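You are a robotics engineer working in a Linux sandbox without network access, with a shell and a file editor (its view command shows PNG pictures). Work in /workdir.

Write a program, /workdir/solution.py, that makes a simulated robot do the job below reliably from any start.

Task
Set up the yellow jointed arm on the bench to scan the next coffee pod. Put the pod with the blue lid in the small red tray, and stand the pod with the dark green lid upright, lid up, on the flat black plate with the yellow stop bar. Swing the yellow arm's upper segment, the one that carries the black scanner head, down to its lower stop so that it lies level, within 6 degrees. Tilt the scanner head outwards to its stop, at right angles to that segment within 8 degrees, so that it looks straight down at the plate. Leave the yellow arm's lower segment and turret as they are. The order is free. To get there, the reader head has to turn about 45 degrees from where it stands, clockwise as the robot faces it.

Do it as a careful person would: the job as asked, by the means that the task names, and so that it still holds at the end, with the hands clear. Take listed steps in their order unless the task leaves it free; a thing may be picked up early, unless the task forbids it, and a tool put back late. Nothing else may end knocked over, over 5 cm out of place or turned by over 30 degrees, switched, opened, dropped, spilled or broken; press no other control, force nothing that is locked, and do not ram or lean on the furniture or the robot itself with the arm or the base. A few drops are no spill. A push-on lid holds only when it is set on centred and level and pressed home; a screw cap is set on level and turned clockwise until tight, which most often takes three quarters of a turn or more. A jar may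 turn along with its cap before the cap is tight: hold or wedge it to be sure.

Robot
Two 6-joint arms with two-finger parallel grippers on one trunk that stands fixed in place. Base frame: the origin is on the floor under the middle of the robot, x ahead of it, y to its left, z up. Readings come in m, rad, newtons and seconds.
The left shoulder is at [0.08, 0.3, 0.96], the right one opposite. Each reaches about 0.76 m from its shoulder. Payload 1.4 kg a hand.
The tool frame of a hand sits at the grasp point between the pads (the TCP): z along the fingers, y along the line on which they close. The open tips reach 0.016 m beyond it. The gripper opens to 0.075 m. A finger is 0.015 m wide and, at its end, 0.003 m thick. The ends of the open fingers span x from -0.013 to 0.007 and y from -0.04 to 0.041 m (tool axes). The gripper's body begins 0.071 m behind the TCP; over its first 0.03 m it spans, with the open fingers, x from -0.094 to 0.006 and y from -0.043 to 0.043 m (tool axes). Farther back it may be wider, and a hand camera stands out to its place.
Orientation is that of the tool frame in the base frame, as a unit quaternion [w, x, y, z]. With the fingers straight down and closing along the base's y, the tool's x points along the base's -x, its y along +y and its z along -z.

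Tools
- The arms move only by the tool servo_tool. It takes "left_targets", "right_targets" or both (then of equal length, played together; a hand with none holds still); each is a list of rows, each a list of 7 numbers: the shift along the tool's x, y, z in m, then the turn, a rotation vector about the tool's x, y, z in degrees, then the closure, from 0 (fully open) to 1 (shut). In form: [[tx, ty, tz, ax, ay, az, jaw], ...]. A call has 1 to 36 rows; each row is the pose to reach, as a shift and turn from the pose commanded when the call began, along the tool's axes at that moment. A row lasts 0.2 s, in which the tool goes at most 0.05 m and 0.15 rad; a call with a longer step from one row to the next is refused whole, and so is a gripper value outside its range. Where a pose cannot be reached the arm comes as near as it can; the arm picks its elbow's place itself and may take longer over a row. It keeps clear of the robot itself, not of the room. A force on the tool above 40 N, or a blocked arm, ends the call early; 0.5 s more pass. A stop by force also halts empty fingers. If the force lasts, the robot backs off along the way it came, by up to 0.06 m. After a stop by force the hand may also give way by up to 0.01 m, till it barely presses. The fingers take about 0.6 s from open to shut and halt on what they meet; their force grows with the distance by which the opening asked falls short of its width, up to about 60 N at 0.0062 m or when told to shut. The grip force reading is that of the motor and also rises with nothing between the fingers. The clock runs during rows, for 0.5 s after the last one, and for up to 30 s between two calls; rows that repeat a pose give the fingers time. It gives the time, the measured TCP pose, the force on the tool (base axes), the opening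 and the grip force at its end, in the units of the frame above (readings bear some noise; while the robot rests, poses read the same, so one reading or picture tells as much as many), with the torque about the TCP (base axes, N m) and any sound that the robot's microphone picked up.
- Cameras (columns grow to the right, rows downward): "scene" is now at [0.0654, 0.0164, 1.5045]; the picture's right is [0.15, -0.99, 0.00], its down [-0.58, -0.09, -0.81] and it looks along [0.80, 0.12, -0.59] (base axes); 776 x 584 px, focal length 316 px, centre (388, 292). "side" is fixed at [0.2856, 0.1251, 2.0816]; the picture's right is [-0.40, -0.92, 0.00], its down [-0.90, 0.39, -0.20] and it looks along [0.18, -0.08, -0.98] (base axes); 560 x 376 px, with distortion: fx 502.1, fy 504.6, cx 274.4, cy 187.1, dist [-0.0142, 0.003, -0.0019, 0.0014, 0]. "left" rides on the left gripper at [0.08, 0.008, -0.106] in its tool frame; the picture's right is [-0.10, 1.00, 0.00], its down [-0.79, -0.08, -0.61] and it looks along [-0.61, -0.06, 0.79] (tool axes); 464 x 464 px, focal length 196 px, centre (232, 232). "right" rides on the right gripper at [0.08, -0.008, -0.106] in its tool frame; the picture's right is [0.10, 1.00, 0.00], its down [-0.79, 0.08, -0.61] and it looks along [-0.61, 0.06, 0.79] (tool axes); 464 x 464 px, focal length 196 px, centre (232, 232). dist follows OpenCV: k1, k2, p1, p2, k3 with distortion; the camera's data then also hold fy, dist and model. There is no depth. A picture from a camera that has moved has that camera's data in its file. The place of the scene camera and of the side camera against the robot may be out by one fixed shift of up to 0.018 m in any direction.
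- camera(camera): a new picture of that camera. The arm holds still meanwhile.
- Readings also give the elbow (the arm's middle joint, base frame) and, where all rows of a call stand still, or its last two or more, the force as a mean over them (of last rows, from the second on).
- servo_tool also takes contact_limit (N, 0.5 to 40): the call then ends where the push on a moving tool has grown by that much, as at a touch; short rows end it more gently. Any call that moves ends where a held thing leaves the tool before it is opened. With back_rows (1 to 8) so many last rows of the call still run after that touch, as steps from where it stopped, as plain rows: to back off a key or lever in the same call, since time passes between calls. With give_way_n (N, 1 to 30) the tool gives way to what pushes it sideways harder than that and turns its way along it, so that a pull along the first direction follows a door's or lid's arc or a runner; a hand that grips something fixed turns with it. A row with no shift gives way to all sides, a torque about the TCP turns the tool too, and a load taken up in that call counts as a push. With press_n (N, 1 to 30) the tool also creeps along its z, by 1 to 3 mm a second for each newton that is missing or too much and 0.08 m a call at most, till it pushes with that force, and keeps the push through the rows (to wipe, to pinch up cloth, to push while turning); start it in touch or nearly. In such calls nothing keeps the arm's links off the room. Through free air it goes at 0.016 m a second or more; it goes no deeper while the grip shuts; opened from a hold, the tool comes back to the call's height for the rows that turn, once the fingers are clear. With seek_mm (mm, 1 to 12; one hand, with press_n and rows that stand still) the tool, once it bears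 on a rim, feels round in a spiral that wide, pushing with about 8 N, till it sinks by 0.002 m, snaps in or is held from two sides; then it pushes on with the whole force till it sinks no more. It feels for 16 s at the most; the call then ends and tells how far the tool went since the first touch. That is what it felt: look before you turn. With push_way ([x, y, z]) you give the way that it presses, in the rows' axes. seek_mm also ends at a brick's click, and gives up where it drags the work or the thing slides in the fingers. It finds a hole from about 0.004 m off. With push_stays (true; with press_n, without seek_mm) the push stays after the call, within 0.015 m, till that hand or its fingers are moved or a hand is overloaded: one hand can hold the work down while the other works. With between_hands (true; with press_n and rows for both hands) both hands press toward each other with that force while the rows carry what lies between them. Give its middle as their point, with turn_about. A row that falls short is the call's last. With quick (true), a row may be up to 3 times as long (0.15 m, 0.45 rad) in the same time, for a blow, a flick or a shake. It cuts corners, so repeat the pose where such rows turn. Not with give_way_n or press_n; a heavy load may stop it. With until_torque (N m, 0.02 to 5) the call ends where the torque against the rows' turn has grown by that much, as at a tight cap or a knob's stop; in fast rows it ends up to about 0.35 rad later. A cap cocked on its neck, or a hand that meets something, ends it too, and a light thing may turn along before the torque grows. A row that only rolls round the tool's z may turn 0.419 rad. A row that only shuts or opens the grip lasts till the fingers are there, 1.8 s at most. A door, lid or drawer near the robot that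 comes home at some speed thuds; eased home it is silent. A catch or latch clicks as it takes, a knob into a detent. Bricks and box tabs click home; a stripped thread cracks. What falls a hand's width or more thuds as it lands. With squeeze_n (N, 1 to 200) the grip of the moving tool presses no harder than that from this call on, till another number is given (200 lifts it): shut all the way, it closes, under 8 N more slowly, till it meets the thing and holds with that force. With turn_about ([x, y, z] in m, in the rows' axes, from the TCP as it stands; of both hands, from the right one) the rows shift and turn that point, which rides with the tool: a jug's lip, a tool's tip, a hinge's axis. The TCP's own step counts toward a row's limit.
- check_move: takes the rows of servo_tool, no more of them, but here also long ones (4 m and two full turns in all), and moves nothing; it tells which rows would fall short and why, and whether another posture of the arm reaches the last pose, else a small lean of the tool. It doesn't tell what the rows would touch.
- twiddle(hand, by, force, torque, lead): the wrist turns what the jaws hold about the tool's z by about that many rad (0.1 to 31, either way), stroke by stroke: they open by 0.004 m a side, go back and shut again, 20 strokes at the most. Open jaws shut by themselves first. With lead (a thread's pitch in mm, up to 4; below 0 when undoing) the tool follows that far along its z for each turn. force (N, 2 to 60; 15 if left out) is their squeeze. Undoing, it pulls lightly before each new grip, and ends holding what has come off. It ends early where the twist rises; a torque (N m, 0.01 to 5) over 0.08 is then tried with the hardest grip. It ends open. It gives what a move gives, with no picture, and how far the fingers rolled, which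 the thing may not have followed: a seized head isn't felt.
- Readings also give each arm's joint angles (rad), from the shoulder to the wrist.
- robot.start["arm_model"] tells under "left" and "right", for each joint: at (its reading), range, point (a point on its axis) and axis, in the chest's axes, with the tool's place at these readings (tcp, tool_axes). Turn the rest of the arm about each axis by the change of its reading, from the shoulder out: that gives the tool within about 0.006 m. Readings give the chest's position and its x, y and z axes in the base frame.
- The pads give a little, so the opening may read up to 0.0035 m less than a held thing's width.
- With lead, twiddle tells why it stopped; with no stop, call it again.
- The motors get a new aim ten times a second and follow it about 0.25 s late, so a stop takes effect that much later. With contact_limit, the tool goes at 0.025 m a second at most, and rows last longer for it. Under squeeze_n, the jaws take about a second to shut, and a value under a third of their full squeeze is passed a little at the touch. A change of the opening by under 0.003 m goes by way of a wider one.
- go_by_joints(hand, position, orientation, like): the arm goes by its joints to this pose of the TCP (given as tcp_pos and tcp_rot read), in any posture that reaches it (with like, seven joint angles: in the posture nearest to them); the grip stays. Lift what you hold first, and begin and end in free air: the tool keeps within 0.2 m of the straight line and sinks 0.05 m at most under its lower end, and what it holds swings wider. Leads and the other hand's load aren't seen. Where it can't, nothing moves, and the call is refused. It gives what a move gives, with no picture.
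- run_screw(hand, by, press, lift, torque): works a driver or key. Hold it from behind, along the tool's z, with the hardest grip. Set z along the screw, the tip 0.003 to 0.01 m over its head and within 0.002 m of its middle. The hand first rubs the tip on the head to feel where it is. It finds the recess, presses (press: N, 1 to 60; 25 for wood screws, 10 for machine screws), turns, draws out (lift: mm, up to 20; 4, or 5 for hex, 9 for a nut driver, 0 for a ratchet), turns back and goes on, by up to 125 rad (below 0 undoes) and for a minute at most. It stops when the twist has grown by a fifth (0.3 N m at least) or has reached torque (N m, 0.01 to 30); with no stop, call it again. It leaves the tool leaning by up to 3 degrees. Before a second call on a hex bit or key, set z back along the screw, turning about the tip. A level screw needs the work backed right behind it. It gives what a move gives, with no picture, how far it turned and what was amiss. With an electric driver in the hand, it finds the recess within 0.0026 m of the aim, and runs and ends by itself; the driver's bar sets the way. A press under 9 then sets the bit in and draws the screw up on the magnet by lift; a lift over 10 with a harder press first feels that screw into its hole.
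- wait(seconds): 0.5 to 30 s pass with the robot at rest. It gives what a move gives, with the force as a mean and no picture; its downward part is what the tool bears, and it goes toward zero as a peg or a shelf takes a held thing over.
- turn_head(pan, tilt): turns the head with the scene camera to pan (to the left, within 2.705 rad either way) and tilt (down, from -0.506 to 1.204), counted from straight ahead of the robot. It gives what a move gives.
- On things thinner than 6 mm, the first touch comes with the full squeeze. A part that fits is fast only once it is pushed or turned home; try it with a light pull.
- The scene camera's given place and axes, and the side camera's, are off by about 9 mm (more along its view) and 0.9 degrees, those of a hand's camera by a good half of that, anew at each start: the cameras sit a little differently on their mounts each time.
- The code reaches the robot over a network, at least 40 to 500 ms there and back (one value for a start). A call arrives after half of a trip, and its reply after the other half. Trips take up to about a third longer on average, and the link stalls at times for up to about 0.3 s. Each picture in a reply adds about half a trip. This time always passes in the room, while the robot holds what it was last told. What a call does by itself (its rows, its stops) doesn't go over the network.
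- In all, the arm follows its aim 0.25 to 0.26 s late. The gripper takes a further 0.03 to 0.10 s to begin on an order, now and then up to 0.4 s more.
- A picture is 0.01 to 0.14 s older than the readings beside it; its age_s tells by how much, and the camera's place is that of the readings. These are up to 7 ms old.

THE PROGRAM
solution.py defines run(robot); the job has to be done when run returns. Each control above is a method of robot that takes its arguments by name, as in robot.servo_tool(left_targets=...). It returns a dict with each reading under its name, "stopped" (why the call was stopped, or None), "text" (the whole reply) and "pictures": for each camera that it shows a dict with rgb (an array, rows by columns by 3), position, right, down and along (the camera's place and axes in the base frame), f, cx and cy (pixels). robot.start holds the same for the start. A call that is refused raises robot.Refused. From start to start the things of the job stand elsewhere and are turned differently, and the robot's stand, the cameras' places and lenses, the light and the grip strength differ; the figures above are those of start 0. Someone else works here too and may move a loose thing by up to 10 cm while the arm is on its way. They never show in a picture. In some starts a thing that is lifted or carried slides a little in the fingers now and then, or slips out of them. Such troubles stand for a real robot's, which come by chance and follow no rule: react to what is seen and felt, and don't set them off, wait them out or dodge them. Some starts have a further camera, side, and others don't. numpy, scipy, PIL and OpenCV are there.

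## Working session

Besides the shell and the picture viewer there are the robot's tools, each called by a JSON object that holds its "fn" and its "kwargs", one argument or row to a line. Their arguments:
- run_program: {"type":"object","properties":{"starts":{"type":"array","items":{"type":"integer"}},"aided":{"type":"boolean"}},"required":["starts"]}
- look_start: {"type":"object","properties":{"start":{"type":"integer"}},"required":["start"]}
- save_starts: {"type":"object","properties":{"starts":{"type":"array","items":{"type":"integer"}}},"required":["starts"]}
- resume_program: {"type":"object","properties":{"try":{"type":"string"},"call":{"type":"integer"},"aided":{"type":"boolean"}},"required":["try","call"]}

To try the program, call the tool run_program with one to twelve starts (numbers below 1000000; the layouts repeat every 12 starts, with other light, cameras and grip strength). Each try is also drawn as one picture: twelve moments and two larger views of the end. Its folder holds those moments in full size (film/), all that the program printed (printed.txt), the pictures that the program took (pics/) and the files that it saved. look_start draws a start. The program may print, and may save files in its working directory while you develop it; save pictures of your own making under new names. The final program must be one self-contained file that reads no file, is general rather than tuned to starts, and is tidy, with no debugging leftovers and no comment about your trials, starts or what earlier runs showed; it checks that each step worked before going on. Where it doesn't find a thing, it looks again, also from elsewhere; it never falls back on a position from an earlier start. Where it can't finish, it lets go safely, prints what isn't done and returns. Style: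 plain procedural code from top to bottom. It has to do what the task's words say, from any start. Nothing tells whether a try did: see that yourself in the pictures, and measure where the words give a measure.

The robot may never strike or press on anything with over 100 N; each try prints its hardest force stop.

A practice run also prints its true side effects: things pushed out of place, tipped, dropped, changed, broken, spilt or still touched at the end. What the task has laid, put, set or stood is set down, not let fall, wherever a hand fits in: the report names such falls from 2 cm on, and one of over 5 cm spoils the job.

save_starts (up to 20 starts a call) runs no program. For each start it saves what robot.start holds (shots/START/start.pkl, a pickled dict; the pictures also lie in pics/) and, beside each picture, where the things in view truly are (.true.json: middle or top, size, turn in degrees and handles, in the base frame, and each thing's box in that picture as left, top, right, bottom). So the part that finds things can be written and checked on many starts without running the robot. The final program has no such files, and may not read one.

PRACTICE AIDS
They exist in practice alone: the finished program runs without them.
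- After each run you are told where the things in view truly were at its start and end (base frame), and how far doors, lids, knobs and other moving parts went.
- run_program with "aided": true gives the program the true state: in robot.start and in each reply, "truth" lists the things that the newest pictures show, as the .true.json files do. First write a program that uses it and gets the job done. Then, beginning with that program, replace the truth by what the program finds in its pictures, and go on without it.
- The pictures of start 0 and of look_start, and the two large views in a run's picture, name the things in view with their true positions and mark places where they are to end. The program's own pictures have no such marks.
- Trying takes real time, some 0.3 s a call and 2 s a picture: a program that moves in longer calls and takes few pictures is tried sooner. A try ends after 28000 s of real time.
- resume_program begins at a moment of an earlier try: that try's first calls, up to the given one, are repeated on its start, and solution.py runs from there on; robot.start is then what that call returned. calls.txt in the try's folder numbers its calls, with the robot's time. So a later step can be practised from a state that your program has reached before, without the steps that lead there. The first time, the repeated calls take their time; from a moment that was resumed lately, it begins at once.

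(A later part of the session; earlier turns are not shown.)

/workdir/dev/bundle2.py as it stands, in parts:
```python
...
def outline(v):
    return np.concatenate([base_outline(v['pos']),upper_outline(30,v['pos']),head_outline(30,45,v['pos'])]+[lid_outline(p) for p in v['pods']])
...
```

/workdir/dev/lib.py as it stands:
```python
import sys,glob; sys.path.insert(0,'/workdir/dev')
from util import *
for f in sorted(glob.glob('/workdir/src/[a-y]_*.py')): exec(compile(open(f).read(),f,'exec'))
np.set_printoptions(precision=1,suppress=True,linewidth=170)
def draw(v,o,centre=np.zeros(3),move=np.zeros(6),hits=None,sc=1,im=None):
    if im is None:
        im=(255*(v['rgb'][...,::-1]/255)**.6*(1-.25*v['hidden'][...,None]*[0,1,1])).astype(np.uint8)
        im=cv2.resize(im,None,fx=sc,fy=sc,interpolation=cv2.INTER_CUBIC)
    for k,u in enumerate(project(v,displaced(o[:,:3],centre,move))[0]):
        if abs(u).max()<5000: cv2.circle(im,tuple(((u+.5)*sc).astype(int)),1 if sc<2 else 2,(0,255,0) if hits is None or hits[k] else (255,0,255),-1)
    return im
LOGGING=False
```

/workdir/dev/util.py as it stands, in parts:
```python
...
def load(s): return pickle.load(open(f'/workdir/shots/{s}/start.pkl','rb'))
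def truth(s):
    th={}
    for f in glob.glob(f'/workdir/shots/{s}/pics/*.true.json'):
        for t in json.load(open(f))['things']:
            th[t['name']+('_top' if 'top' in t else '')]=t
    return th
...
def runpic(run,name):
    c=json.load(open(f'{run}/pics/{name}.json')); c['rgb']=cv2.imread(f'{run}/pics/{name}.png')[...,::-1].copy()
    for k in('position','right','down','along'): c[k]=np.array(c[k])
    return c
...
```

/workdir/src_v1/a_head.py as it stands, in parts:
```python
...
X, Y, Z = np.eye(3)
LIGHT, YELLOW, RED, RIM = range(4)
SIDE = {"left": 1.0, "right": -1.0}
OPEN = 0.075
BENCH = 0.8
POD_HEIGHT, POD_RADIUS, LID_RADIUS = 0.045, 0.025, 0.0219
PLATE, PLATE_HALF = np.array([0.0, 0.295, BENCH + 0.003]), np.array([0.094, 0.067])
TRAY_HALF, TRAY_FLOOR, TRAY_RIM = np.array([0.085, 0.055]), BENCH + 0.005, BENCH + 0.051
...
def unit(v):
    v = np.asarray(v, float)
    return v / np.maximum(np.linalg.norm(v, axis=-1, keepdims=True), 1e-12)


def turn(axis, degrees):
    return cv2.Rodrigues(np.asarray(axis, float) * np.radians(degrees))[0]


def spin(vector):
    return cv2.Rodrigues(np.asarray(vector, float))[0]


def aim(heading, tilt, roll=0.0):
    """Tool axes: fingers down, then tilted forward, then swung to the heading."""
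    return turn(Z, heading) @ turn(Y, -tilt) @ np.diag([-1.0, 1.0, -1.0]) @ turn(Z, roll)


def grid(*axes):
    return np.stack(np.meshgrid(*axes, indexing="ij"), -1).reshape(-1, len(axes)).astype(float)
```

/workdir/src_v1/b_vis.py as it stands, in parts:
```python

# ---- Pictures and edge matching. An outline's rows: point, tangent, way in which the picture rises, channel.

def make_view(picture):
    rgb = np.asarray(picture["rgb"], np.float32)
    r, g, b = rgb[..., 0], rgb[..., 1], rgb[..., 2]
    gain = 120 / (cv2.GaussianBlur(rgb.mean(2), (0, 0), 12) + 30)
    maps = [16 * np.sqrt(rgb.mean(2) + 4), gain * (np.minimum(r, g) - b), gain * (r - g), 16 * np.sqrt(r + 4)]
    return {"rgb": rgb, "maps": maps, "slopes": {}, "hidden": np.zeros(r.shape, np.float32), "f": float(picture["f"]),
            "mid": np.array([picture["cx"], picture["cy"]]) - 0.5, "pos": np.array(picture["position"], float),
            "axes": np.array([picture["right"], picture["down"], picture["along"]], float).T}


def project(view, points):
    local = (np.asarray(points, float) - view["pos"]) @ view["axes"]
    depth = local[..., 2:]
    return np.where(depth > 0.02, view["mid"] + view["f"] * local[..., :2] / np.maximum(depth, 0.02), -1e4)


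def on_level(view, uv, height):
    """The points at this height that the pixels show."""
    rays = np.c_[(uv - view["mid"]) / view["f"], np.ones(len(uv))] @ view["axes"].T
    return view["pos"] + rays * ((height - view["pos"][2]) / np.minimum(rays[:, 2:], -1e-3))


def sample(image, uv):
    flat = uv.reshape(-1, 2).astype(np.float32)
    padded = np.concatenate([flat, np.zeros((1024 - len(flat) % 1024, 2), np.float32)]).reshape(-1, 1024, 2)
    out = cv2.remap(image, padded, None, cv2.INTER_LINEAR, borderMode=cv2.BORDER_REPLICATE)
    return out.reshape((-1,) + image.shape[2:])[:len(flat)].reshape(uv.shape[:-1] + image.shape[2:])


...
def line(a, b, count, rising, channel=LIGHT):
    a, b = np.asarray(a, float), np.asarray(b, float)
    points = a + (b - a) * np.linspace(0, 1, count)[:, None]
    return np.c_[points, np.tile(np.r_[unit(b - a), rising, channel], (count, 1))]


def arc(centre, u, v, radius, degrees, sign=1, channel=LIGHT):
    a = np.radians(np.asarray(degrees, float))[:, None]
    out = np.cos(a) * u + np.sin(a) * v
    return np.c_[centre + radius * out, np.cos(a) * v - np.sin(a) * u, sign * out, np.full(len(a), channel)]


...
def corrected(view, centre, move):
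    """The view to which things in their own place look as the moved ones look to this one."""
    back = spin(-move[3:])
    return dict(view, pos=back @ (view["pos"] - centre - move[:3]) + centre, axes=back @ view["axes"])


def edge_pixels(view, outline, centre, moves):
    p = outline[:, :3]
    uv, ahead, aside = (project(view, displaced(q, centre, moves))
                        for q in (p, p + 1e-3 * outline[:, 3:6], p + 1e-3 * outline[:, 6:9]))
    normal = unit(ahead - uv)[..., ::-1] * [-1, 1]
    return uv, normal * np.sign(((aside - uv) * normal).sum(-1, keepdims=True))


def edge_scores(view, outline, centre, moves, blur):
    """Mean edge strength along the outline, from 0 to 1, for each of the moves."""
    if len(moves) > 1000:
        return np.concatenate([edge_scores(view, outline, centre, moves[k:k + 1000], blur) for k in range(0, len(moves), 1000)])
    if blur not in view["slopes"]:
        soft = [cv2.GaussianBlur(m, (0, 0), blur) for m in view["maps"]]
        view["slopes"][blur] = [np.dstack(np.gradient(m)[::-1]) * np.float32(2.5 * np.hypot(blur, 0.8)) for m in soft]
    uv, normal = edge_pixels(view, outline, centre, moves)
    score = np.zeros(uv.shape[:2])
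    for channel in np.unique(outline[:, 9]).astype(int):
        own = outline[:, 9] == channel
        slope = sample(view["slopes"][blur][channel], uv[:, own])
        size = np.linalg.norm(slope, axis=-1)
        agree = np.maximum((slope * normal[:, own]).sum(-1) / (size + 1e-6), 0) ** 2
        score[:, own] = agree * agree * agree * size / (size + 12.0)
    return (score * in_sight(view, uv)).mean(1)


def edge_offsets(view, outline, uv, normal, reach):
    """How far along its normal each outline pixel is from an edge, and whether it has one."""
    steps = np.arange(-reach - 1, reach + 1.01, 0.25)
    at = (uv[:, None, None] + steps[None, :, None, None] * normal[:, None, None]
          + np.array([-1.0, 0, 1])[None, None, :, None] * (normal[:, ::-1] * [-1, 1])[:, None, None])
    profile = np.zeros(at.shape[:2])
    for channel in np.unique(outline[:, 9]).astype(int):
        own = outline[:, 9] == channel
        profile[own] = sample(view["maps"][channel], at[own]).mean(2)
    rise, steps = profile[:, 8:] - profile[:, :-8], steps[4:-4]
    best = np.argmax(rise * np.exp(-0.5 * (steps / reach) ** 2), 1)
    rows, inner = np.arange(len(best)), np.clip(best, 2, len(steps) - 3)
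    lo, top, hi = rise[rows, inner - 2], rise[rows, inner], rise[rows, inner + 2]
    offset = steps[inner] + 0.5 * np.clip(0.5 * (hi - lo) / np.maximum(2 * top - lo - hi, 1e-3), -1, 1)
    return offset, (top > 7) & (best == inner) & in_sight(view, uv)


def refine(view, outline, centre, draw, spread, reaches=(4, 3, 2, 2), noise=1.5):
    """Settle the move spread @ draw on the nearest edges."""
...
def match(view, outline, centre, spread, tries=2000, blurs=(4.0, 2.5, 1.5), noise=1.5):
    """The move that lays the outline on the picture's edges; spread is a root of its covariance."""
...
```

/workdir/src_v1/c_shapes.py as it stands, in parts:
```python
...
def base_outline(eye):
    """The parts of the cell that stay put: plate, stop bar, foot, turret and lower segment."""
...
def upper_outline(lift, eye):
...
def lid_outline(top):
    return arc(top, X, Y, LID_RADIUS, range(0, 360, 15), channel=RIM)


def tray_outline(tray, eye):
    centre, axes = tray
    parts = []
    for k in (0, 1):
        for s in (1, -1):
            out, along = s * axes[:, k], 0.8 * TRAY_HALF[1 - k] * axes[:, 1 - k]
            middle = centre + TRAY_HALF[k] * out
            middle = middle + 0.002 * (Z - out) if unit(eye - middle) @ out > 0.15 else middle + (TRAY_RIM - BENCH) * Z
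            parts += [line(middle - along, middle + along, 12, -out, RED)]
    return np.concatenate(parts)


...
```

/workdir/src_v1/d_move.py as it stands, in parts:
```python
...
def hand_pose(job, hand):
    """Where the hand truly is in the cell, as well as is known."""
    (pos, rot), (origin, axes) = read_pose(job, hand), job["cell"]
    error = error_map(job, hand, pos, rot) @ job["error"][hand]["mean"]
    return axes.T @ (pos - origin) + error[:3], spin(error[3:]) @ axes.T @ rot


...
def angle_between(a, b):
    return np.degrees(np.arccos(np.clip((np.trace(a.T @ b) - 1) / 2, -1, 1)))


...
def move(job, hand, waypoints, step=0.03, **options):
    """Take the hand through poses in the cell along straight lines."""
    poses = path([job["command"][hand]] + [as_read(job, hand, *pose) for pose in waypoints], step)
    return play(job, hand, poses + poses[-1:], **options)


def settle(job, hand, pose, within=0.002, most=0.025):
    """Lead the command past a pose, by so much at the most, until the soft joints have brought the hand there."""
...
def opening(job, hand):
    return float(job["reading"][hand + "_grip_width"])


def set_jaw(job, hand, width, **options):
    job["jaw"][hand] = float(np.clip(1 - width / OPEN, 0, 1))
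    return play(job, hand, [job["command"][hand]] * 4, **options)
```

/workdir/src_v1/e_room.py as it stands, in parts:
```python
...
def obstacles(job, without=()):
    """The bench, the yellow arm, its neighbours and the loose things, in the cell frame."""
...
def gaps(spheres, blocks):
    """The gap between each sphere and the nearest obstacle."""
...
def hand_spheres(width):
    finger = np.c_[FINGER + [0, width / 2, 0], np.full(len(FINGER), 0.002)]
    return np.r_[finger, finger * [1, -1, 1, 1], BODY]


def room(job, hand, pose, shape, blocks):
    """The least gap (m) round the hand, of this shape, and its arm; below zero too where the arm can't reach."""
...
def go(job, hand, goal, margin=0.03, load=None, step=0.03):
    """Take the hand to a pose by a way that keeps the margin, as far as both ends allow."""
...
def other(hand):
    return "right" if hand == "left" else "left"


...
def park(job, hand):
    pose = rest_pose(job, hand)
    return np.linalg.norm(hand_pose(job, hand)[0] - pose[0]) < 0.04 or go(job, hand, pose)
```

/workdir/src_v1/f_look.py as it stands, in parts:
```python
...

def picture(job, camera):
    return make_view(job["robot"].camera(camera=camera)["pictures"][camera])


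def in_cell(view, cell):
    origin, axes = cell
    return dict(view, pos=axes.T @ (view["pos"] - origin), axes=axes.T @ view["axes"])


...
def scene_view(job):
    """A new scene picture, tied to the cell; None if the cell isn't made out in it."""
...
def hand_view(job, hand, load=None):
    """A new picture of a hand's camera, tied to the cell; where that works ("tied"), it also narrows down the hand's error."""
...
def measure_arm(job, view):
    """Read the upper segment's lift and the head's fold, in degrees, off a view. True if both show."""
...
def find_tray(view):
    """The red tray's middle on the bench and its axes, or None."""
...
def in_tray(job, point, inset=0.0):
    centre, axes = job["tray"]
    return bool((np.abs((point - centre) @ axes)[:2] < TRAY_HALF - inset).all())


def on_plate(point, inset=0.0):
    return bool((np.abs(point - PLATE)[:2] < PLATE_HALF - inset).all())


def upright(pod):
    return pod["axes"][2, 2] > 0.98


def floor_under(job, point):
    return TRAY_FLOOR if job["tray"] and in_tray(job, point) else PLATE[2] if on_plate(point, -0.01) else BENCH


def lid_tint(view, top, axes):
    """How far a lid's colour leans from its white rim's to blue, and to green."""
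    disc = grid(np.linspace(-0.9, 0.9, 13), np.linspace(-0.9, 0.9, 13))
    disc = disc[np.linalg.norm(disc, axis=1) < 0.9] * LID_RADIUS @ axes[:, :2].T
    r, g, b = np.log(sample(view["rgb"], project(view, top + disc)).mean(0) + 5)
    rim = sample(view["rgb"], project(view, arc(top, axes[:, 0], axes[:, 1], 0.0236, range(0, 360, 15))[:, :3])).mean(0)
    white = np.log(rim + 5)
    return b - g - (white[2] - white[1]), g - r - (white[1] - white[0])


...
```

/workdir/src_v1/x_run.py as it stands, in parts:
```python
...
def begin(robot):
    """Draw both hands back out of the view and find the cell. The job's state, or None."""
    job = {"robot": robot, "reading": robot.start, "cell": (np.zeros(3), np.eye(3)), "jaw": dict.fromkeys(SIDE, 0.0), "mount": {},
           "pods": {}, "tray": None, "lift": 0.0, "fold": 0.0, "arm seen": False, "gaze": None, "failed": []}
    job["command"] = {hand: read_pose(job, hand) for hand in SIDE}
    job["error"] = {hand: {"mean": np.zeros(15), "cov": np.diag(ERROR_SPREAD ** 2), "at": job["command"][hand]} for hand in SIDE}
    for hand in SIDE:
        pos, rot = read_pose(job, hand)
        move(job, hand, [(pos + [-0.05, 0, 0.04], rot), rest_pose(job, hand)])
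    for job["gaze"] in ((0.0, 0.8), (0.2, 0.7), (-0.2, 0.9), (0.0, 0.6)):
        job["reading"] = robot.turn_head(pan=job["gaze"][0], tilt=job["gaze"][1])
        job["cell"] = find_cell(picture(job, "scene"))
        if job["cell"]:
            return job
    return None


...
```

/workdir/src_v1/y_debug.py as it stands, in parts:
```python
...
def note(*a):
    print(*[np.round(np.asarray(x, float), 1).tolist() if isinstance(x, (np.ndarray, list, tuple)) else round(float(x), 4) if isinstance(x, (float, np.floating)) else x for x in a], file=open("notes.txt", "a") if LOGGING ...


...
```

View /workdir/v/a.png

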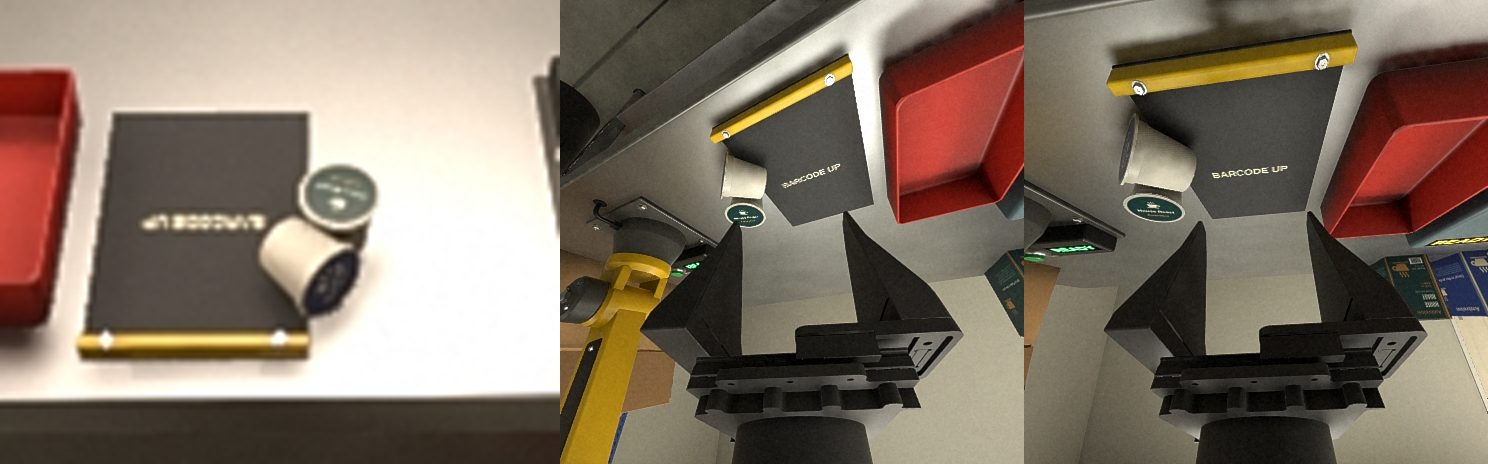

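```bash
cd /workdir && grep -h "tray shift" runs/0{09,10}_*/notes.txt | tr '\n' ' '; python - <<'E'
import re
def sub(f,a,b):
    s=open(f).read(); assert s.count(a)==1,(f,a,s.count(a)); open(f,'w').write(s.replace(a,b))
sub('src/a_head.py','LIGHT, YELLOW, RED, RIM = range(4)','LIGHT, YELLOW, RED, RIM, EITHER = range(5)')
sub('src/a_head.py','POD_HEIGHT, POD_RADIUS, LID_RADIUS = 0.045, 0.025, 0.0219','POD_HEIGHT, POD_RADIUS, LID_RADIUS, FOOT_RADIUS = 0.045, 0.025, 0.0219, 0.0185')
sub('src/b_vis.py','''    maps = [16 * np.sqrt(rgb.mean(2) + 4), gain * (np.minimum(r, g) - b), gain * (r - g), 16 * np.sqrt(r + 4)]
''','''    light = 16 * np.sqrt(rgb.mean(2) + 4)
    maps = [light, gain * (np.minimum(r, g) - b), gain * (r - g), 16 * np.sqrt(r + 4), light]
''')
sub('src/b_vis.py','''        agree = np.maximum((slope * normal[:, own]).sum(-1) / (size + 1e-6), 0) ** 2
''','''        agree = np.maximum((slope * normal[:, own]).sum(-1) / (size + 1e-6), -1 if channel == EITHER else 0) ** 2
''')
sub('src/b_vis.py','''    best = np.argmax(rise *''','''    rise = np.where(outline[:, 9:] == EITHER, np.abs(rise), rise)
    best = np.argmax(rise *''')
sub('src/b_vis.py','''way in which the picture rises, channel.
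''','''way in which the picture rises, channel.
# In the channel EITHER the picture may rise or fall.
''')
sub('src/c_shapes.py','''def tray_outline(''','''def pod_outline(pod, eye):
    """A pod's silhouette, however it lies, and its lid where that shows."""
    up = pod["axes"][:, 2]
    side = unit(np.cross(up, eye - pod["centre"]))
    near, top, foot = np.cross(side, up), pod["centre"] + POD_HEIGHT / 2 * up, pod["centre"] - POD_HEIGHT / 2 * up
    parts = [line(foot + s * FOOT_RADIUS * side + 0.003 * up, top + s * 0.0215 * side - 0.008 * up, 9, s * side, EITHER) for s in (1, -1)]
    for end, out, radius in ((top, up, POD_RADIUS), (foot, -up, FOOT_RADIUS - 0.001)):
        parts += [arc(end, near, side, radius, np.arange(-64, 65, 16) + 180 * ((eye - end) @ out > 0), channel=EITHER)]
    if unit(eye - top) @ up > 0.25:
        parts += [arc(top, near, side, LID_RADIUS, range(0, 360, 30), channel=RIM)]
    return np.concatenate(parts)


def tray_outline(''')
E
cat > dev/tie.py <<'E'
exec(open('/workdir/dev/lib.py').read())
def tie(run,name,T,tray=None,lift=30):
    v=in_cell(make_view(runpic(run,name)),(np.array([T[0],T[1],0.]),np.eye(3)))
    for sp in (np.diag([0.012]*3+[0.05]*3),np.diag([0.004]*3+[0.01]*3)):
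        o=np.concatenate([base_outline(v['pos']),upper_outline(lift,v['pos'])]+([tray_outline(tray,v['pos'])] if tray else []))
        f=match(v,o,v['pos'],sp,4000); v=corrected(v,v['pos'],f['move'])
    return v,f['hits'].sum(),f['seen'].sum()
def lying(yaw): return turn(Z,yaw)@turn(Y,82)
E
cat > /tmp/m.py <<'E'
exec(open('/workdir/dev/tie.py').read())
T=np.array([0.56,-0.23,0]);r='runs/012_start2';tray=(np.array([0.007,0.437,0.8]),turn(Z,90*0));ims=[]
for n,c,ax in(('119_scene',[0.514,-0.001,0.823],lying(-127)),('122_left',[0.514,-0.001,0.823],lying(-127)),('126_left',[0.514,-0.001,0.823],lying(-127)),('093_left',[0.585,0.094,0.8255],np.eye(3))):
    v,a,b=tie(r,n,T,tray); pod=dict(centre=np.array(c)-T,axes=ax)
    o=pod_outline(pod,v['pos']); f=match(v,o,pod['centre'],np.diag([.004,.004,.002,.03,.03,.25 if ax[2,2]<.5 else .001]),600,(1.5,1.0),1.0)
    pod=dict(centre=pod['centre']+f['move'][:3],axes=spin(f['move'][3:])@ax);o=pod_outline(pod,v['pos'])
    uv,nm=(q[0] for q in edge_pixels(v,o,Z,np.zeros(6)));off,fo=edge_offsets(v,o,uv,nm,2)
    print(n,a,b,f['move'][:3]*1000,np.degrees(f['move'][3:]),f['hits'].mean());print(np.where(fo,off,np.nan))
    u=project(v,pod['centre']).astype(int);w=20 if 'scene' in n else 56;sc=360//(2*w)
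    im=draw(v,o,sc=sc)[(u[1]-w)*sc:(u[1]+w)*sc,(u[0]-w)*sc:(u[0]+w)*sc];ims.append(cv2.resize(im,(360,360)))
cv2.imwrite('v/a.png',np.hstack(ims))
E
python /tmp/m.py
```

```text
tray shift [-7.2, -2.3, 0.0] tray shift [0.1, -0.8, 0.0] tray shift None tray shift [-3.2, -1.8, 0.0] tray shift [0.1, -2.0, 0.0] tray shift [0.0, 0.0, 0.0] tray shift [0.0, 0.0, 0.0] tray shift [-0.1, -0.0, 0.0] tray shift [0.0, -0.6, 0.0] tray shift [-0.0, 0.6, 0.0] tray shift [-0.1, 3.9, 0.0] tray shift [-1.6, -0.3, 0.0] tray shift [0.0, -1.6, 0.0] 119_scene 209 233 [ 0.   0.7 -0. ] [ 0.3 -0.3 -9.3] 1.0
[-0.3 -0.2 -0.1 -0.1 -0.   0.1  0.2  0.6  1.4  0.  -0.1 -0.2 -0.2 -0.1  0.1  0.3  0.6  1.1 -0.5 -0.4  0.  -0.1 -0.3 -0.3 -0.3 -0.6 -0.7  0.2  0.1  0.1  0.  -0.   0.
 -0.  -0.2 -0.3 -0.2  0.   0.2 -0.1  0.3  0.8  0.3  0.4  0.1 -0.4 -0.3 -0.4]
122_left 133 140 [-0.1 -1.   0.6] [  0.3  -0.3 -11.8] 0.9722222222222222
[-0.2  0.1 -0.   0.   0.1  0.1  0.3  0.3  1.1  0.2  0.1  0.2  0.3 -0.   0.1  0.1 -0.2  0.2 -0.5 -1.  -1.1 -1.4 -1.3 -1.  -0.8 -0.7  nan -0.2 -0.1  0.2 -0.1 -0.1 -0.1
 -0.2  0.1  0.1]
126_left 84 95 [-0.6 -0.5  1.1] [  0.4  -0.4 -11.7] 0.9166666666666666
[-0.4  0.1  0.2  0.1  0.3  0.2  0.2  0.4  1.2  0.2  0.2  0.2  0.2  0.1 -0.  -0.1 -0.2  0.6  1.5  0.4  0.8  nan  nan  nan  nan  nan  nan  0.1  0.   0.1 -0.2 -0.2 -0.1
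  0.  -0.1 -1.1]
093_left 47 114 [-2.1  2.4 -0.2] [-1.  1.  0.] 0.6666666666666666
[ 0.1  0.1 -0.1 -0.   0.1 -0.  -0.3  0.8  nan -0.1  nan  nan  nan  nan  nan  0.4  0.8 -0.8 -0.1  0.3  0.4  0.4 -1.  -1.  -0.7 -0.5 -0.2  nan  nan  nan  nan  nan  nan
  nan  1.   0.8  0.1 -0.1 -0.1  0.1  0.1  0.1  0.4  0.7  1.9  nan  nan  0.9]
```

View /workdir/v/a.png

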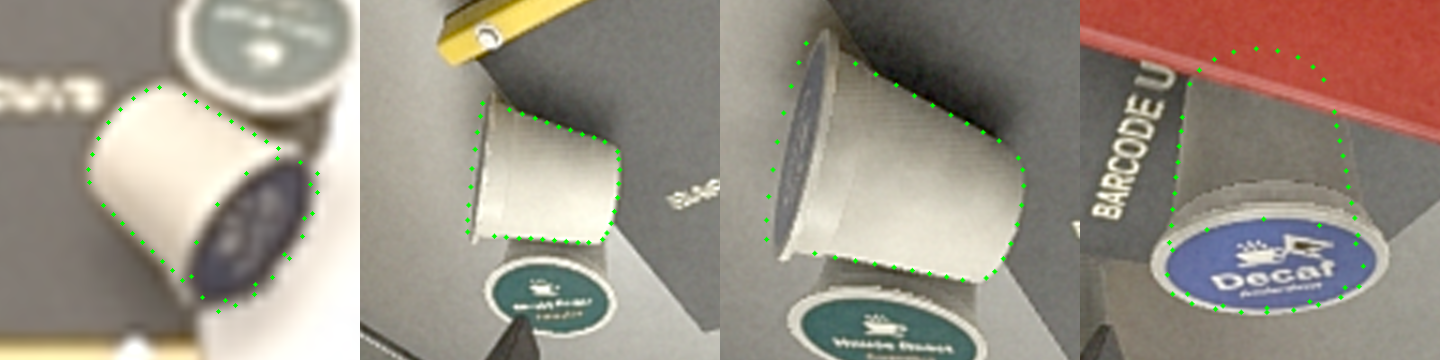

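```bash
cd /workdir && python - <<'E'
def sub(f,a,b):
    s=open(f).read(); assert s.count(a)==1,(f,a,s.count(a)); open(f,'w').write(s.replace(a,b))
sub('src/c_shapes.py','top + s * 0.0215 * side - 0.008 * up, 9','top + s * 0.0213 * side - 0.011 * up, 9')
sub('src/c_shapes.py','((top, up, POD_RADIUS), (foot','((top - 0.0012 * up, up, POD_RADIUS), (foot')
s=open('src/f_look.py').read()
i=s.index('def lid_tint')
s=s[:i]+'''def lying_axes(heading):
    """The axes of a pod on its side, with its lid toward this heading."""
    return turn(Z, heading) @ turn(Y, 82)


def resting(job, point, axes):
    """A pod that rests on what lies under this point."""
    return {"centre": np.r_[point[:2], floor_under(job, point) + POD_HEIGHT / 2], "axes": axes}


def lid_colour(view, top):
    """Blue or green, by how the lid's colour leans from its white rim's."""
    disc = grid(np.linspace(-0.9, 0.9, 13), np.linspace(-0.9, 0.9, 13), [0])
    disc = top + LID_RADIUS * disc[np.linalg.norm(disc, axis=1) < 0.9]
    rim = arc(top, X, Y, 0.0236, range(0, 360, 15))[:, :3]
    lid, white = (np.log(sample(view["rgb"], project(view, points)).mean(0) + 5) for points in (disc, rim))
    note("tint", round((lid[2] - lid[1]) - (white[2] - white[1]), 2))
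    return "blue" if lid[2] - lid[1] > white[2] - white[1] + 0.07 else "green"


def find_standing_pods(job, view, around, reach):
    """Pods that stand lid up within reach (along x and y) of a place, by colour."""
    level = np.array([around[0], around[1], BENCH + POD_HEIGHT + 0.002])
    step = np.linalg.norm(level - view["pos"]) / view["f"]
    moves = grid(np.arange(-reach[0], reach[0], step), np.arange(-reach[1], reach[1], step), [0], [0], [0], [0])
    scores, pods = edge_scores(view, lid_outline(level), level, moves, 0.8), {}
    for _ in range(6):
        k = np.argmax(scores)
        score, top = scores[k], level + moves[k, :3]
        scores[np.linalg.norm(moves - moves[k], axis=1) < 0.02] = 0
        top = on_level(view, project(view, top[None]), floor_under(job, top) + POD_HEIGHT)[0]
        fit = refine(view, lid_outline(top), top, np.zeros(3), np.diag([0.008, 0.008, 0.0015, 0, 0, 0])[:, :3], (2, 2, 1.5), 1.0)
        top = top + fit["move"][:3]
        if score > 0.25:
            note("lid", top * 1000, round(score, 2), fit["hits"].sum())
        if score > 0.38 and fit["hits"].mean() > 0.9:
            pods.setdefault(lid_colour(view, top), {"centre": top - POD_HEIGHT / 2 * Z, "axes": np.eye(3)})
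    return pods


def fit_pod(view, pod):
    """Settle a pod's whole outline on the picture: the share of it that lies on edges, and the pod."""
    spread = np.diag([0.003, 0.003, 0.001, 0, 0, 0.0 if upright(pod) else 0.15])
    for _ in range(2):
        fit = refine(view, pod_outline(pod, view["pos"]), pod["centre"], np.zeros(6), spread, (3, 2, 1.5), 1.0)
        pod = {"centre": pod["centre"] + fit["move"][:3], "axes": spin(fit["move"][3:]) @ pod["axes"]}
    strength = edge_scores(view, pod_outline(pod, view["pos"]), Z, np.zeros((1, 6)), 0.8)[0]
    return fit["hits"].mean(), strength, pod


def find_lying_pod(job, view, colour, around, tiles):
    """The pod if it lies on its side in so many tiles of 0.08 m each way about a place, else None."""
    moves = grid(np.arange(-0.04, 0.04, 0.004), np.arange(-0.04, 0.04, 0.004), [0], [0], [0], [0])
    steps, guesses = 0.08 * (np.arange(tiles) - (tiles - 1) / 2), []
    blur = 0.8 if np.linalg.norm(around - view["pos"]) > 0.5 else 2.5
    for dx, dy, heading in grid(steps, steps, range(0, 360, 20)):
        pod = resting(job, around + [dx, dy, 0], lying_axes(heading))
        scores = edge_scores(view, pod_outline(pod, view["pos"]), Z, moves, blur)
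        pod = resting(job, pod["centre"] + moves[np.argmax(scores), :3], pod["axes"])
        if all(np.linalg.norm(pod["centre"] - found["centre"]) > 0.035 for name, found in job["pods"].items() if name != colour):
            guesses.append((scores.max(), pod))
    fits = [fit_pod(view, pod) for _, pod in sorted(guesses, key=lambda guess: -guess[0])[:10]]
    share, strength, pod = max(fits, key=lambda fit: fit[0] + fit[1], default=(0, 0, None))
    note("lying", colour, pod and pod["centre"] * 1000, pod and round(np.degrees(np.arctan2(*pod["axes"][1::-1, 2]))), round(share, 2), round(strength, 2))
    return pod if share > 0.7 and strength > 0.45 else None


def take_in(job, view):
    """Add what the view shows of the loose things that are still missing. True if none is missing now."""
    job["tray"] = job["tray"] or find_tray(view)
    job["pods"] = {**find_standing_pods(job, view, [0.08, 0.25], (0.2, 0.38)), **job["pods"]}
    for colour, place in job["last seen"].items():
        pod = job["pods"].get(colour) or find_lying_pod(job, view, colour, place, 4)
        if pod:
            job["pods"][colour] = pod
    job["last seen"].update({colour: pod["centre"] for colour, pod in job["pods"].items()})
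    return bool(job["tray"]) and len(job["pods"]) == 2


def get_bearings(job, hand):
    """Before a hand's first job: show its camera the plate and the foot, from well clear of both."""
    if hand in job["mount"] and job["error"][hand]["mean"].any():
        return True
    set_jaw(job, hand, OPEN)
    y, heading, tilt = (0.3, -20, 35) if hand == "left" else (0.17, 10, 40)
    for dx, dz, swing in ((0, 0, 0), (-0.02, 0.03, -15), (0.02, 0.02, 15)):
        pose = np.array([-0.14 + dx, y, BENCH + 0.18 + dz]), aim(heading + swing, tilt)
        if go(job, hand, pose, 0.05) and hand_view(job, hand)["tied"]:
            return True
    return False


def search_by_hand(job):
    """Look over the bench with the hands' cameras for what the head's camera has missed."""
    for hand, x, y, heading, tilt in (("left", -0.05, 0.43, 0, 15), ("left", -0.09, 0.3, -25, 25), ("right", -0.07, 0.15, 0, 20)):
        pose = np.array([x, y, BENCH + 0.16]), aim(heading, tilt)
        park(job, other(hand))
        set_jaw(job, hand, OPEN)
        if get_bearings(job, hand) and room(job, hand, pose, hand_spheres(OPEN), obstacles(job)) > 0.02 and go(job, hand, pose):
            view = hand_view(job, hand)
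            if view["tied"] and take_in(job, view):
                break
    for hand in SIDE:
        park(job, hand)


def survey(job):
    """Park both hands and take in the whole cell anew. True if the cell was made out."""
    for hand in SIDE:
        park(job, hand)
    job.update({"pods": {}, "tray": None, "arm seen": False})
    made_out = complete = False
    for gaze in GAZES:
        if gaze != job["gaze"]:
            job["reading"], job["gaze"] = job["robot"].turn_head(pan=gaze[0], tilt=gaze[1]), gaze
        view = scene_view(job)
        if view:
            made_out, complete = True, take_in(job, view)
            job["arm seen"] = job["arm seen"] or measure_arm(job, view)
        if complete and job["arm seen"]:
            break
    if job["arm seen"] and not complete:
        search_by_hand(job)
    return made_out
'''
s=s.replace('''def picture(job, camera):''','''GAZES = (0.0, 0.8), (0.2, 0.7), (-0.2, 0.9)


def picture(job, camera):''')
open('src/f_look.py','w').write(s)
open('src/g_pods.py','w').write('''

# ---- The pods. A pod is pinched by its flange. A hold is the hand's tilt against the pod's axis and the pod's middle in
# the tool frame; it leaves the hand's heading about that axis free.

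SQUEEZE, CARRY_GAP = 15.0, 0.022


def hold_on(pod, tilt):
    lid = [-0.0045, 0, -0.0065] if upright(pod) else [-0.004, 0, 0.003]
    return tilt, lid - POD_HEIGHT / 2 * aim(0, tilt)[2]


def holding_pose(pod, hold, heading, rise=0.0):
    rot = pod["axes"] @ aim(heading, hold[0])
    return pod["centre"] + rise * Z - rot @ hold[1], rot


def hover(pose):
    return pose[0] + 0.05 * Z - 0.02 * unit(pose[1][:, 2] * [1, 1, 0]), pose[1]


def carry_level(job, point):
    """The height of a carried pod's middle above this place."""
    return (TRAY_RIM if in_tray(job, point) else PLATE[2]) + CARRY_GAP + POD_HEIGHT / 2


def ways_to_hold(job, hand, colour, pod, hold, width):
    """Each heading at which a hand has room to come to a pod, hold it and lift it: merit, heading and the hand's axes."""
    blocks, shape, ways = obstacles(job, [colour]), hand_spheres(width), []
    rise = carry_level(job, job["tray"][0] if colour == "blue" else pod["centre"]) - pod["centre"][2] + 0.005
    for heading in range(-180, 180, 10):
        pos, rot = holding_pose(pod, hold, heading)
        gap = 0.017 if rot[2, 2] < -0.2 and abs(rot[2, 1]) < 0.55 else 0.0
        for pose, spare in (((pos, rot), 0.0), (hover((pos, rot)), 0.002), ((pos + rise * Z, rot), 0.002)):
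            if gap > 0.003:
                gap = min(gap, room(job, hand, pose, shape, blocks) - spare)
        if gap > 0.003:
            cost = 4e-5 * angle_between(rot, aim(-30 * SIDE[hand], 35)) + 5e-5 * abs(np.degrees(np.arccos(-rot[2, 2])) - 35)
            ways.append({"gap": gap, "cost": cost, "heading": heading, "rot": rot, "pod": pod})
    return ways


def goals(job, colour, lying):
    """Each free place for the pod, with its cost. A lying pod that can't be stood up at once is laid down there."""
    if colour == "blue":
        centre, axes = job["tray"]
        spots = [(centre + along * axes[:, 0], 0.045 * abs(along)) for along in (0, -0.025, 0.025, -0.042, 0.042)]
        headings = range(0, 360, 30)
    else:
        spots = [(PLATE, 0.0), (PLATE + [-0.02, -0.015, 0], 0.001), (PLATE + [-0.02, 0.015, 0], 0.001)]
        headings = (-90, -110, -70, 90)
    pods = [(resting(job, spot, np.eye(3)), cost) for spot, cost in spots]
    if lying:
        pods += [(resting(job, spot, lying_axes(heading)), cost + 0.03) for spot, cost in spots[:3] for heading in headings]
    blocks = obstacles(job, [colour, "bench"])
    return [(pod, cost) for pod, cost in pods if gaps(np.r_[pod["centre"] + 0.008 * Z, POD_RADIUS][None], blocks)[0] > 0.008]


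def ways_to_put(job, hand, colour, hold, lying):
    return [dict(way, cost=way["cost"] + cost) for pod, cost in goals(job, colour, lying) for way in ways_to_hold(job, hand, colour, pod, hold, 0.06)]


def merit(take, put):
    return (min(take["gap"], put["gap"]) + 0.3 * (take["gap"] + put["gap"]) - take["cost"] - put["cost"]
            - 4e-5 * angle_between(take["rot"], put["rot"]))


def plan_transfer(job, colour):
    """The hand, the hold and the way to take the pod that leave the most room there and at the goal; or None."""
    pod, best, plan = job["pods"][colour], -np.inf, None
    tilts = range(15, 56, 5) if upright(pod) else [*range(45, 76, 5), *range(80, 131, 10), *range(-130, -49, 10)]
    for hand in SIDE:
        for hold in (hold_on(pod, tilt) for tilt in tilts):
            takes = ways_to_hold(job, hand, colour, pod, hold, OPEN)
            puts = ways_to_put(job, hand, colour, hold, not upright(pod)) if takes else []
            for take in takes if puts else []:
                shunned = sum((colour, hand) == tried[:2] and angle_between(take["rot"], tried[2]) < 20 for tried in job["failed"])
                score = max(merit(take, put) for put in puts) - 0.003 * shunned + 0.002 * (hand in job["mount"])
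                if score > best:
                    best, plan = score, (hand, hold, take)
                    put = max(puts, key=lambda put: merit(take, put))
                    told = hand, hold[0], take["heading"], put["heading"], round(take["gap"] * 1000), round(put["gap"] * 1000), upright(put["pod"])
    note("plan", colour, *(told if plan else ["none"]))
    return plan


def look_at_pod(job, hand, colour):
    """Place the pod anew from the hand's camera, or forget its place if it isn't near. True if it is as it was thought to be."""
    view, before, pod = hand_view(job, hand), job["pods"][colour], None
    if view["tied"] and upright(before):
        share, strength, whole = fit_pod(view, before)
        note("whole", round(share, 2), round(strength, 2), (whole["centre"] - before["centre"]) * 1000)
        pod = find_standing_pods(job, view, before["centre"], (0.03, 0.03)).get(colour, whole if share > 0.6 else None)
    elif view["tied"]:
        pod = find_lying_pod(job, view, colour, before["centre"], 1)
    if pod is None:
        note("NOT SEEN", view["tied"])
        del job["pods"][colour]
        return False
    job["pods"][colour] = pod
    return np.linalg.norm(pod["centre"] - before["centre"]) < 0.01 and angle_between(pod["axes"], before["axes"]) < 12


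def holding(job, hand):
    return 0.03 < opening(job, hand) < 0.058


def withdraw(job, hand, width):
    """Open the fingers to this width, lift them clear and open them fully."""
    set_jaw(job, hand, width, squeeze_n=200)
    move(job, hand, [hover(hand_pose(job, hand))], 0.012)
    set_jaw(job, hand, OPEN)


def take_pod(job, hand, colour, hold, heading):
    """Come down to the pod, looking on the way, and grip it. The hold as it came out, or None."""
    def grip(rise=0.0):
        return holding_pose(job["pods"][colour], hold, heading, rise)

    far = hover(hover(grip(-0.01)))
    if room(job, hand, far, hand_spheres(OPEN), obstacles(job)) > 0.02 and not (go(job, hand, far) and look_at_pod(job, hand, colour)):
        return None
    if not (go(job, hand, hover(grip())) and look_at_pod(job, hand, colour)):
        return None
    if (move(job, hand, [grip(0.03)], 0.012) and settle(job, hand, grip(0.03), 0.005) and look_at_pod(job, hand, colour)
            and move(job, hand, [grip()], 0.008) and settle(job, hand, grip())):
        set_jaw(job, hand, 0.0, squeeze_n=SQUEEZE)
        if holding(job, hand):
            pos, rot = hand_pose(job, hand)
            return hold[0], rot.T @ (job["pods"][colour]["centre"] - pos)
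    withdraw(job, hand, OPEN)
    return None


def held_middle(job, hand, hold):
    pos, rot = hand_pose(job, hand)
    return pos + rot @ hold[1]


def carry(job, hand, hold, way):
    """Lift the held pod and bring it over its place. True if it got there, still held."""
    (pos, rot), middle, goal = hand_pose(job, hand), held_middle(job, hand, hold), way["pod"]["centre"]
    lifted = pos + max(carry_level(job, middle) - middle[2], carry_level(job, goal) - middle[2], 0) * Z, rot
    if move(job, hand, [lifted], 0.012):
        settle(job, hand, lifted, 0.006)
    above = holding_pose(way["pod"], hold, way["heading"], carry_level(job, goal) - goal[2])
    return holding(job, hand) and go(job, hand, above, 0.016, np.r_[hold[1], POD_RADIUS][None], 0.02) and holding(job, hand)


def set_down(job, hand, hold, pod, heading):
    """Lower the held pod onto its place. True if it rests there, still held."""
    above, down = (holding_pose(pod, hold, heading, rise) for rise in (carry_level(job, pod["centre"]) - pod["centre"][2], -0.001))
    if move(job, hand, [above], 0.012) and move(job, hand, [down], 0.008):
        settle(job, hand, down, 0.002, 0.012)
    miss = hand_pose(job, hand)[0] - down[0]
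    note("down", miss * 1000)
    return holding(job, hand) and miss[2] < 0.016 and np.linalg.norm(miss[:2]) < 0.015


def tray_is_there(job, view):
    """Place the tray anew, from a hand's view or else with the head's camera. True if it has stayed."""
    before = job["tray"]
    tray = find_tray(view) if view["tied"] else None
    if tray is None:
        view = scene_view(job)
        tray = view and find_tray(view)
    job["tray"] = tray or before
    note("tray shift", tray and (tray[0] - before[0]) * 1000)
    return bool(tray) and np.linalg.norm(tray[0] - before[0]) < 0.01 and abs(tray[1][:, 0] @ before[1][:, 0]) > 0.99


def put_pod(job, hand, colour, hold, lying):
    """Carry the held pod to its goal and set it down there. The pod as it rests, or None."""
    tried = []
    while len(tried) < 3 and holding(job, hand):
        now, tray = {"gap": 1.0, "cost": 0.0, "rot": hand_pose(job, hand)[1]}, job["tray"]
        way = max(ways_to_put(job, hand, colour, hold, lying), default=None,
                  key=lambda put: merit(now, put) - 0.003 * sum(angle_between(put["rot"], rot) < 15 for rot in tried))
        if way is None:
            break
        tried.append(way["rot"])
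        if carry(job, hand, hold, way):
            view = hand_view(job, hand, np.r_[hold[1], POD_RADIUS][None])
            if colour == "green" or tray_is_there(job, view):
                pod = dict(way["pod"], centre=way["pod"]["centre"] + job["tray"][0] - tray[0])
                if set_down(job, hand, hold, pod, way["heading"]):
                    return pod
    return None


def put_back(job, hand, hold, take):
    """Set the held pod down where it was taken, or failing that where it is. The pod as it rests."""
    pod = take["pod"]
    if not carry(job, hand, hold, take):
        pod = resting(job, held_middle(job, hand, hold), hand_pose(job, hand)[1] @ aim(take["heading"], hold[0]).T)
    if holding(job, hand):
        set_down(job, hand, hold, pod, take["heading"])
    return pod


def pod_in_place(job, colour):
    pod = job["pods"].get(colour)
    if pod is None:
        return False
    if colour == "blue":
        return bool(job["tray"]) and in_tray(job, pod["centre"], 0.015)
    return upright(pod) and on_plate(pod["centre"], 0.028)


def move_pod(job, colour):
    """One go at bringing a pod to its goal; it is planned anew while the hand sees the pod but can't take it."""
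    for _ in range(3):
        plan = colour in job["pods"] and plan_transfer(job, colour)
        if plan and plan[0] not in job["mount"]:
            park(job, other(plan[0]))
            plan = get_bearings(job, plan[0]) and plan_transfer(job, colour)
        if not plan:
            return
        hand, hold, take = plan
        park(job, other(hand))
        hold = get_bearings(job, hand) and take_pod(job, hand, colour, hold, take["heading"])
        if hold:
            break
        job["failed"].append((colour, hand, take["rot"]))
    else:
        return
    take["pod"] = job["pods"].pop(colour)
    pod = put_pod(job, hand, colour, hold, not upright(take["pod"]))
    if pod is None and holding(job, hand):
        job["failed"].append((colour, hand, take["rot"]))
        pod = put_back(job, hand, hold, take)
    job["last seen"][colour] = held_middle(job, hand, hold)
    if holding(job, hand):
        job["pods"][colour] = pod
    else:
        note("LOST")
    withdraw(job, hand, 0.062 if holding(job, hand) else 0.0)
''')
sub('src/x_run.py','"gaze": None, "failed": []}','"gaze": None, "last seen": {}, "failed": []}')
sub('src/x_run.py','((0.0, 0.8), (0.2, 0.7), (-0.2, 0.9), (0.0, 0.6))','GAZES + ((0.0, 0.6),)')
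E
./build.sh
cat > dev/s3.py <<'E'
exec(open('/workdir/dev/lib.py').read())
import time
def mkjob(s):
    d=load(s);t=truth(s);T=np.array(t['yellow arm turret']['pivot'])*[1,1,0]
    job=dict(reading=d,cell=(T,np.eye(3)),error={h:{'mean':np.zeros(15)} for h in SIDE},lift=30,fold=45,mount={},failed=[])
    job['tray']=(np.array(t['reject tray']['centre'])-T)*[1,1,0]+BENCH*Z,turn(Z,(t['reject tray']['yaw'])%180-90)
    job['pods']={c:dict(centre=np.array(t[n]['centre'])-T,axes=np.eye(3)) for c,n in(('green','coffee pod'),('blue','rejected decaf pod'))}
    return job
if __name__=='__main__':
  for s in range(12):
    job=mkjob(s);t0=time.time();print('==',s,job['cell'][0]*1000)
    plan_transfer(job,'blue');job['pods']['blue']['centre']=job['tray'][0]+0.027*Z;plan_transfer(job,'green');print('   %.1f s'%(time.time()-t0))
E
python dev/s3.py | paste - - - -
```

```text
1237 solution.py
== 0 [ 510. -130.    0.]	plan blue left 25 -30 -30 17 12 True	plan green left 35 -60 -50 17 17 True	   5.5 s
== 1 [ 510. -130.    0.]	plan blue left 35 -20 70 17 17 True	plan green left 35 -30 -30 17 17 True	   5.9 s
== 2 [ 560. -230.    0.]	plan blue left 30 -50 -40 7 7 True	plan green right 40 0 20 17 17 True	   2.8 s
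== 3 [ 560. -230.    0.]	plan blue left 35 -20 70 17 17 True	plan green left 35 -30 -20 17 17 True	   6.1 s
== 4 [ 510. -180.    0.]	plan blue left 30 50 50 17 9 True	plan green left 40 -70 -70 17 17 True	   5.2 s
== 5 [ 560. -230.    0.]	plan blue left 25 -10 -30 17 11 True	plan green right 40 30 30 17 17 True	   3.7 s
== 6 [ 510. -180.    0.]	plan blue left 35 70 70 16 17 True	plan green left 40 -70 -30 17 17 True	   5.3 s
== 7 [ 610. -280.    0.]	plan blue left 30 -70 -50 11 10 True	plan green right 35 30 30 17 17 True	   3.4 s
== 8 [ 560. -230.    0.]	plan blue left 30 -30 -30 17 6 True	plan green left 35 -30 -30 17 17 True	   4.8 s
== 9 [ 510. -130.    0.]	plan blue left 35 0 70 17 17 True	plan green left 35 -30 -30 17 17 True	   5.6 s
== 10 [ 560. -180.    0.]	plan blue left 35 -60 60 14 14 True	plan green left 55 -70 -20 8 17 True	   2.6 s
== 11 [ 460. -130.    0.]	plan blue left 35 -20 70 17 17 True	plan green left 30 -30 -30 17 17 True	   6.4 s
```

```bash
cd /workdir && nproc && cat > dev/s4.py <<'E'
exec(open('/workdir/dev/s3.py').read().split("if __name__")[0])
from multiprocessing import Pool
LAST=[]
def note(*a): LAST[:]=a
def one(a):
    s,k,col,ly=a;rng=np.random.default_rng(1000*s+k);job=mkjob(s)
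    if col=='green': job['pods']['blue']['centre']=job['tray'][0]+0.027*Z
    p0=job['pods'][col]['centre']
    if ly: p0=p0+rng.uniform(0,1)*((PLATE if col=='green' else job['tray'][0])-p0)
    for _ in range(200):
        an=rng.uniform(0,6.28);c=p0+rng.uniform(0.0 if ly else 0.04,0.1)*np.array([np.cos(an),np.sin(an),0]);yaw=rng.uniform(-180,180)
        pod=resting(job,c,lying_axes(yaw) if ly else np.eye(3))
        if c[0]>-0.08 and not in_tray(job,c) and gaps(np.r_[pod['centre'],0.025][None],obstacles(job,[col,'bench']))[0]>(0.004 if ly else 0.015): break
    job['pods'][col]=pod;t0=time.time();pl=plan_transfer(job,col)
    return s,col,(c[:2]*1000).round(),round(yaw),list(LAST[2:]),round(time.time()-t0,1)
if __name__=='__main__':
    ly=int(sys.argv[1]);n=int(sys.argv[2])
    with Pool(4) as P: R=P.map(one,[(s,k,col,ly) for s in range(12) for k in range(n) for col in('blue','green')],1)
    for col in('blue','green'):
        Q=[r for r in R if r[1]==col];print(col,'none',sum(r[4]==['none'] for r in Q),'laid',sum(r[4][-1] is False or r[4][-1] is np.False_ for r in Q),'of',len(Q),'max time',max(r[5] for r in Q))
        for r in Q:
            if r[4]==['none']: print('  ',*r)
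E
export OMP_NUM_THREADS=1 OPENBLAS_NUM_THREADS=1; time python dev/s4.py 0 5; time python dev/s4.py 1 3
```

```text
2
blue none 0 laid 0 of 60 max time 8.5
green none 0 laid 0 of 60 max time 7.9
blue none 16 laid 18 of 36 max time 14.5
   2 blue [-26. 339.] 161 ['none'] 0.7
   3 blue [-44. 320.] -90 ['none'] 1.3
   4 blue [ 53. 357.] 91 ['none'] 0.7
   5 blue [ 20. 306.] 70 ['none'] 0.7
   5 blue [  2. 305.] 30 ['none'] 0.7
   5 blue [-54. 361.] -77 ['none'] 0.8
   6 blue [ 20. 326.] 54 ['none'] 0.7
   7 blue [  4. 271.] -87 ['none'] 0.6
   7 blue [-22. 321.] 27 ['none'] 1.2
   7 blue [  7. 304.] 159 ['none'] 0.5
   8 blue [-17. 241.] -75 ['none'] 0.7
   9 blue [-37. 340.] 92 ['none'] 0.6
   9 blue [ 13. 343.] 141 ['none'] 0.7
   9 blue [ 43. 330.] 179 ['none'] 0.7
   10 blue [ 73. 344.] -28 ['none'] 0.7
   11 blue [ 74. 321.] 148 ['none'] 0.7
green none 5 laid 16 of 36 max time 6.9
   2 green [ 72. 260.] -126 ['none'] 0.5
   3 green [ 32. 211.] 79 ['none'] 0.5
   5 green [ 37. 197.] -120 ['none'] 0.7
   7 green [ 50. 158.] -87 ['none'] 0.7
   9 green [-14. 325.] 72 ['none'] 0.8
real	2m24.527s
user	4m44.882s
sys	0m0.262s

real	0m47.437s
user	1m33.427s
sys	0m0.134s
```

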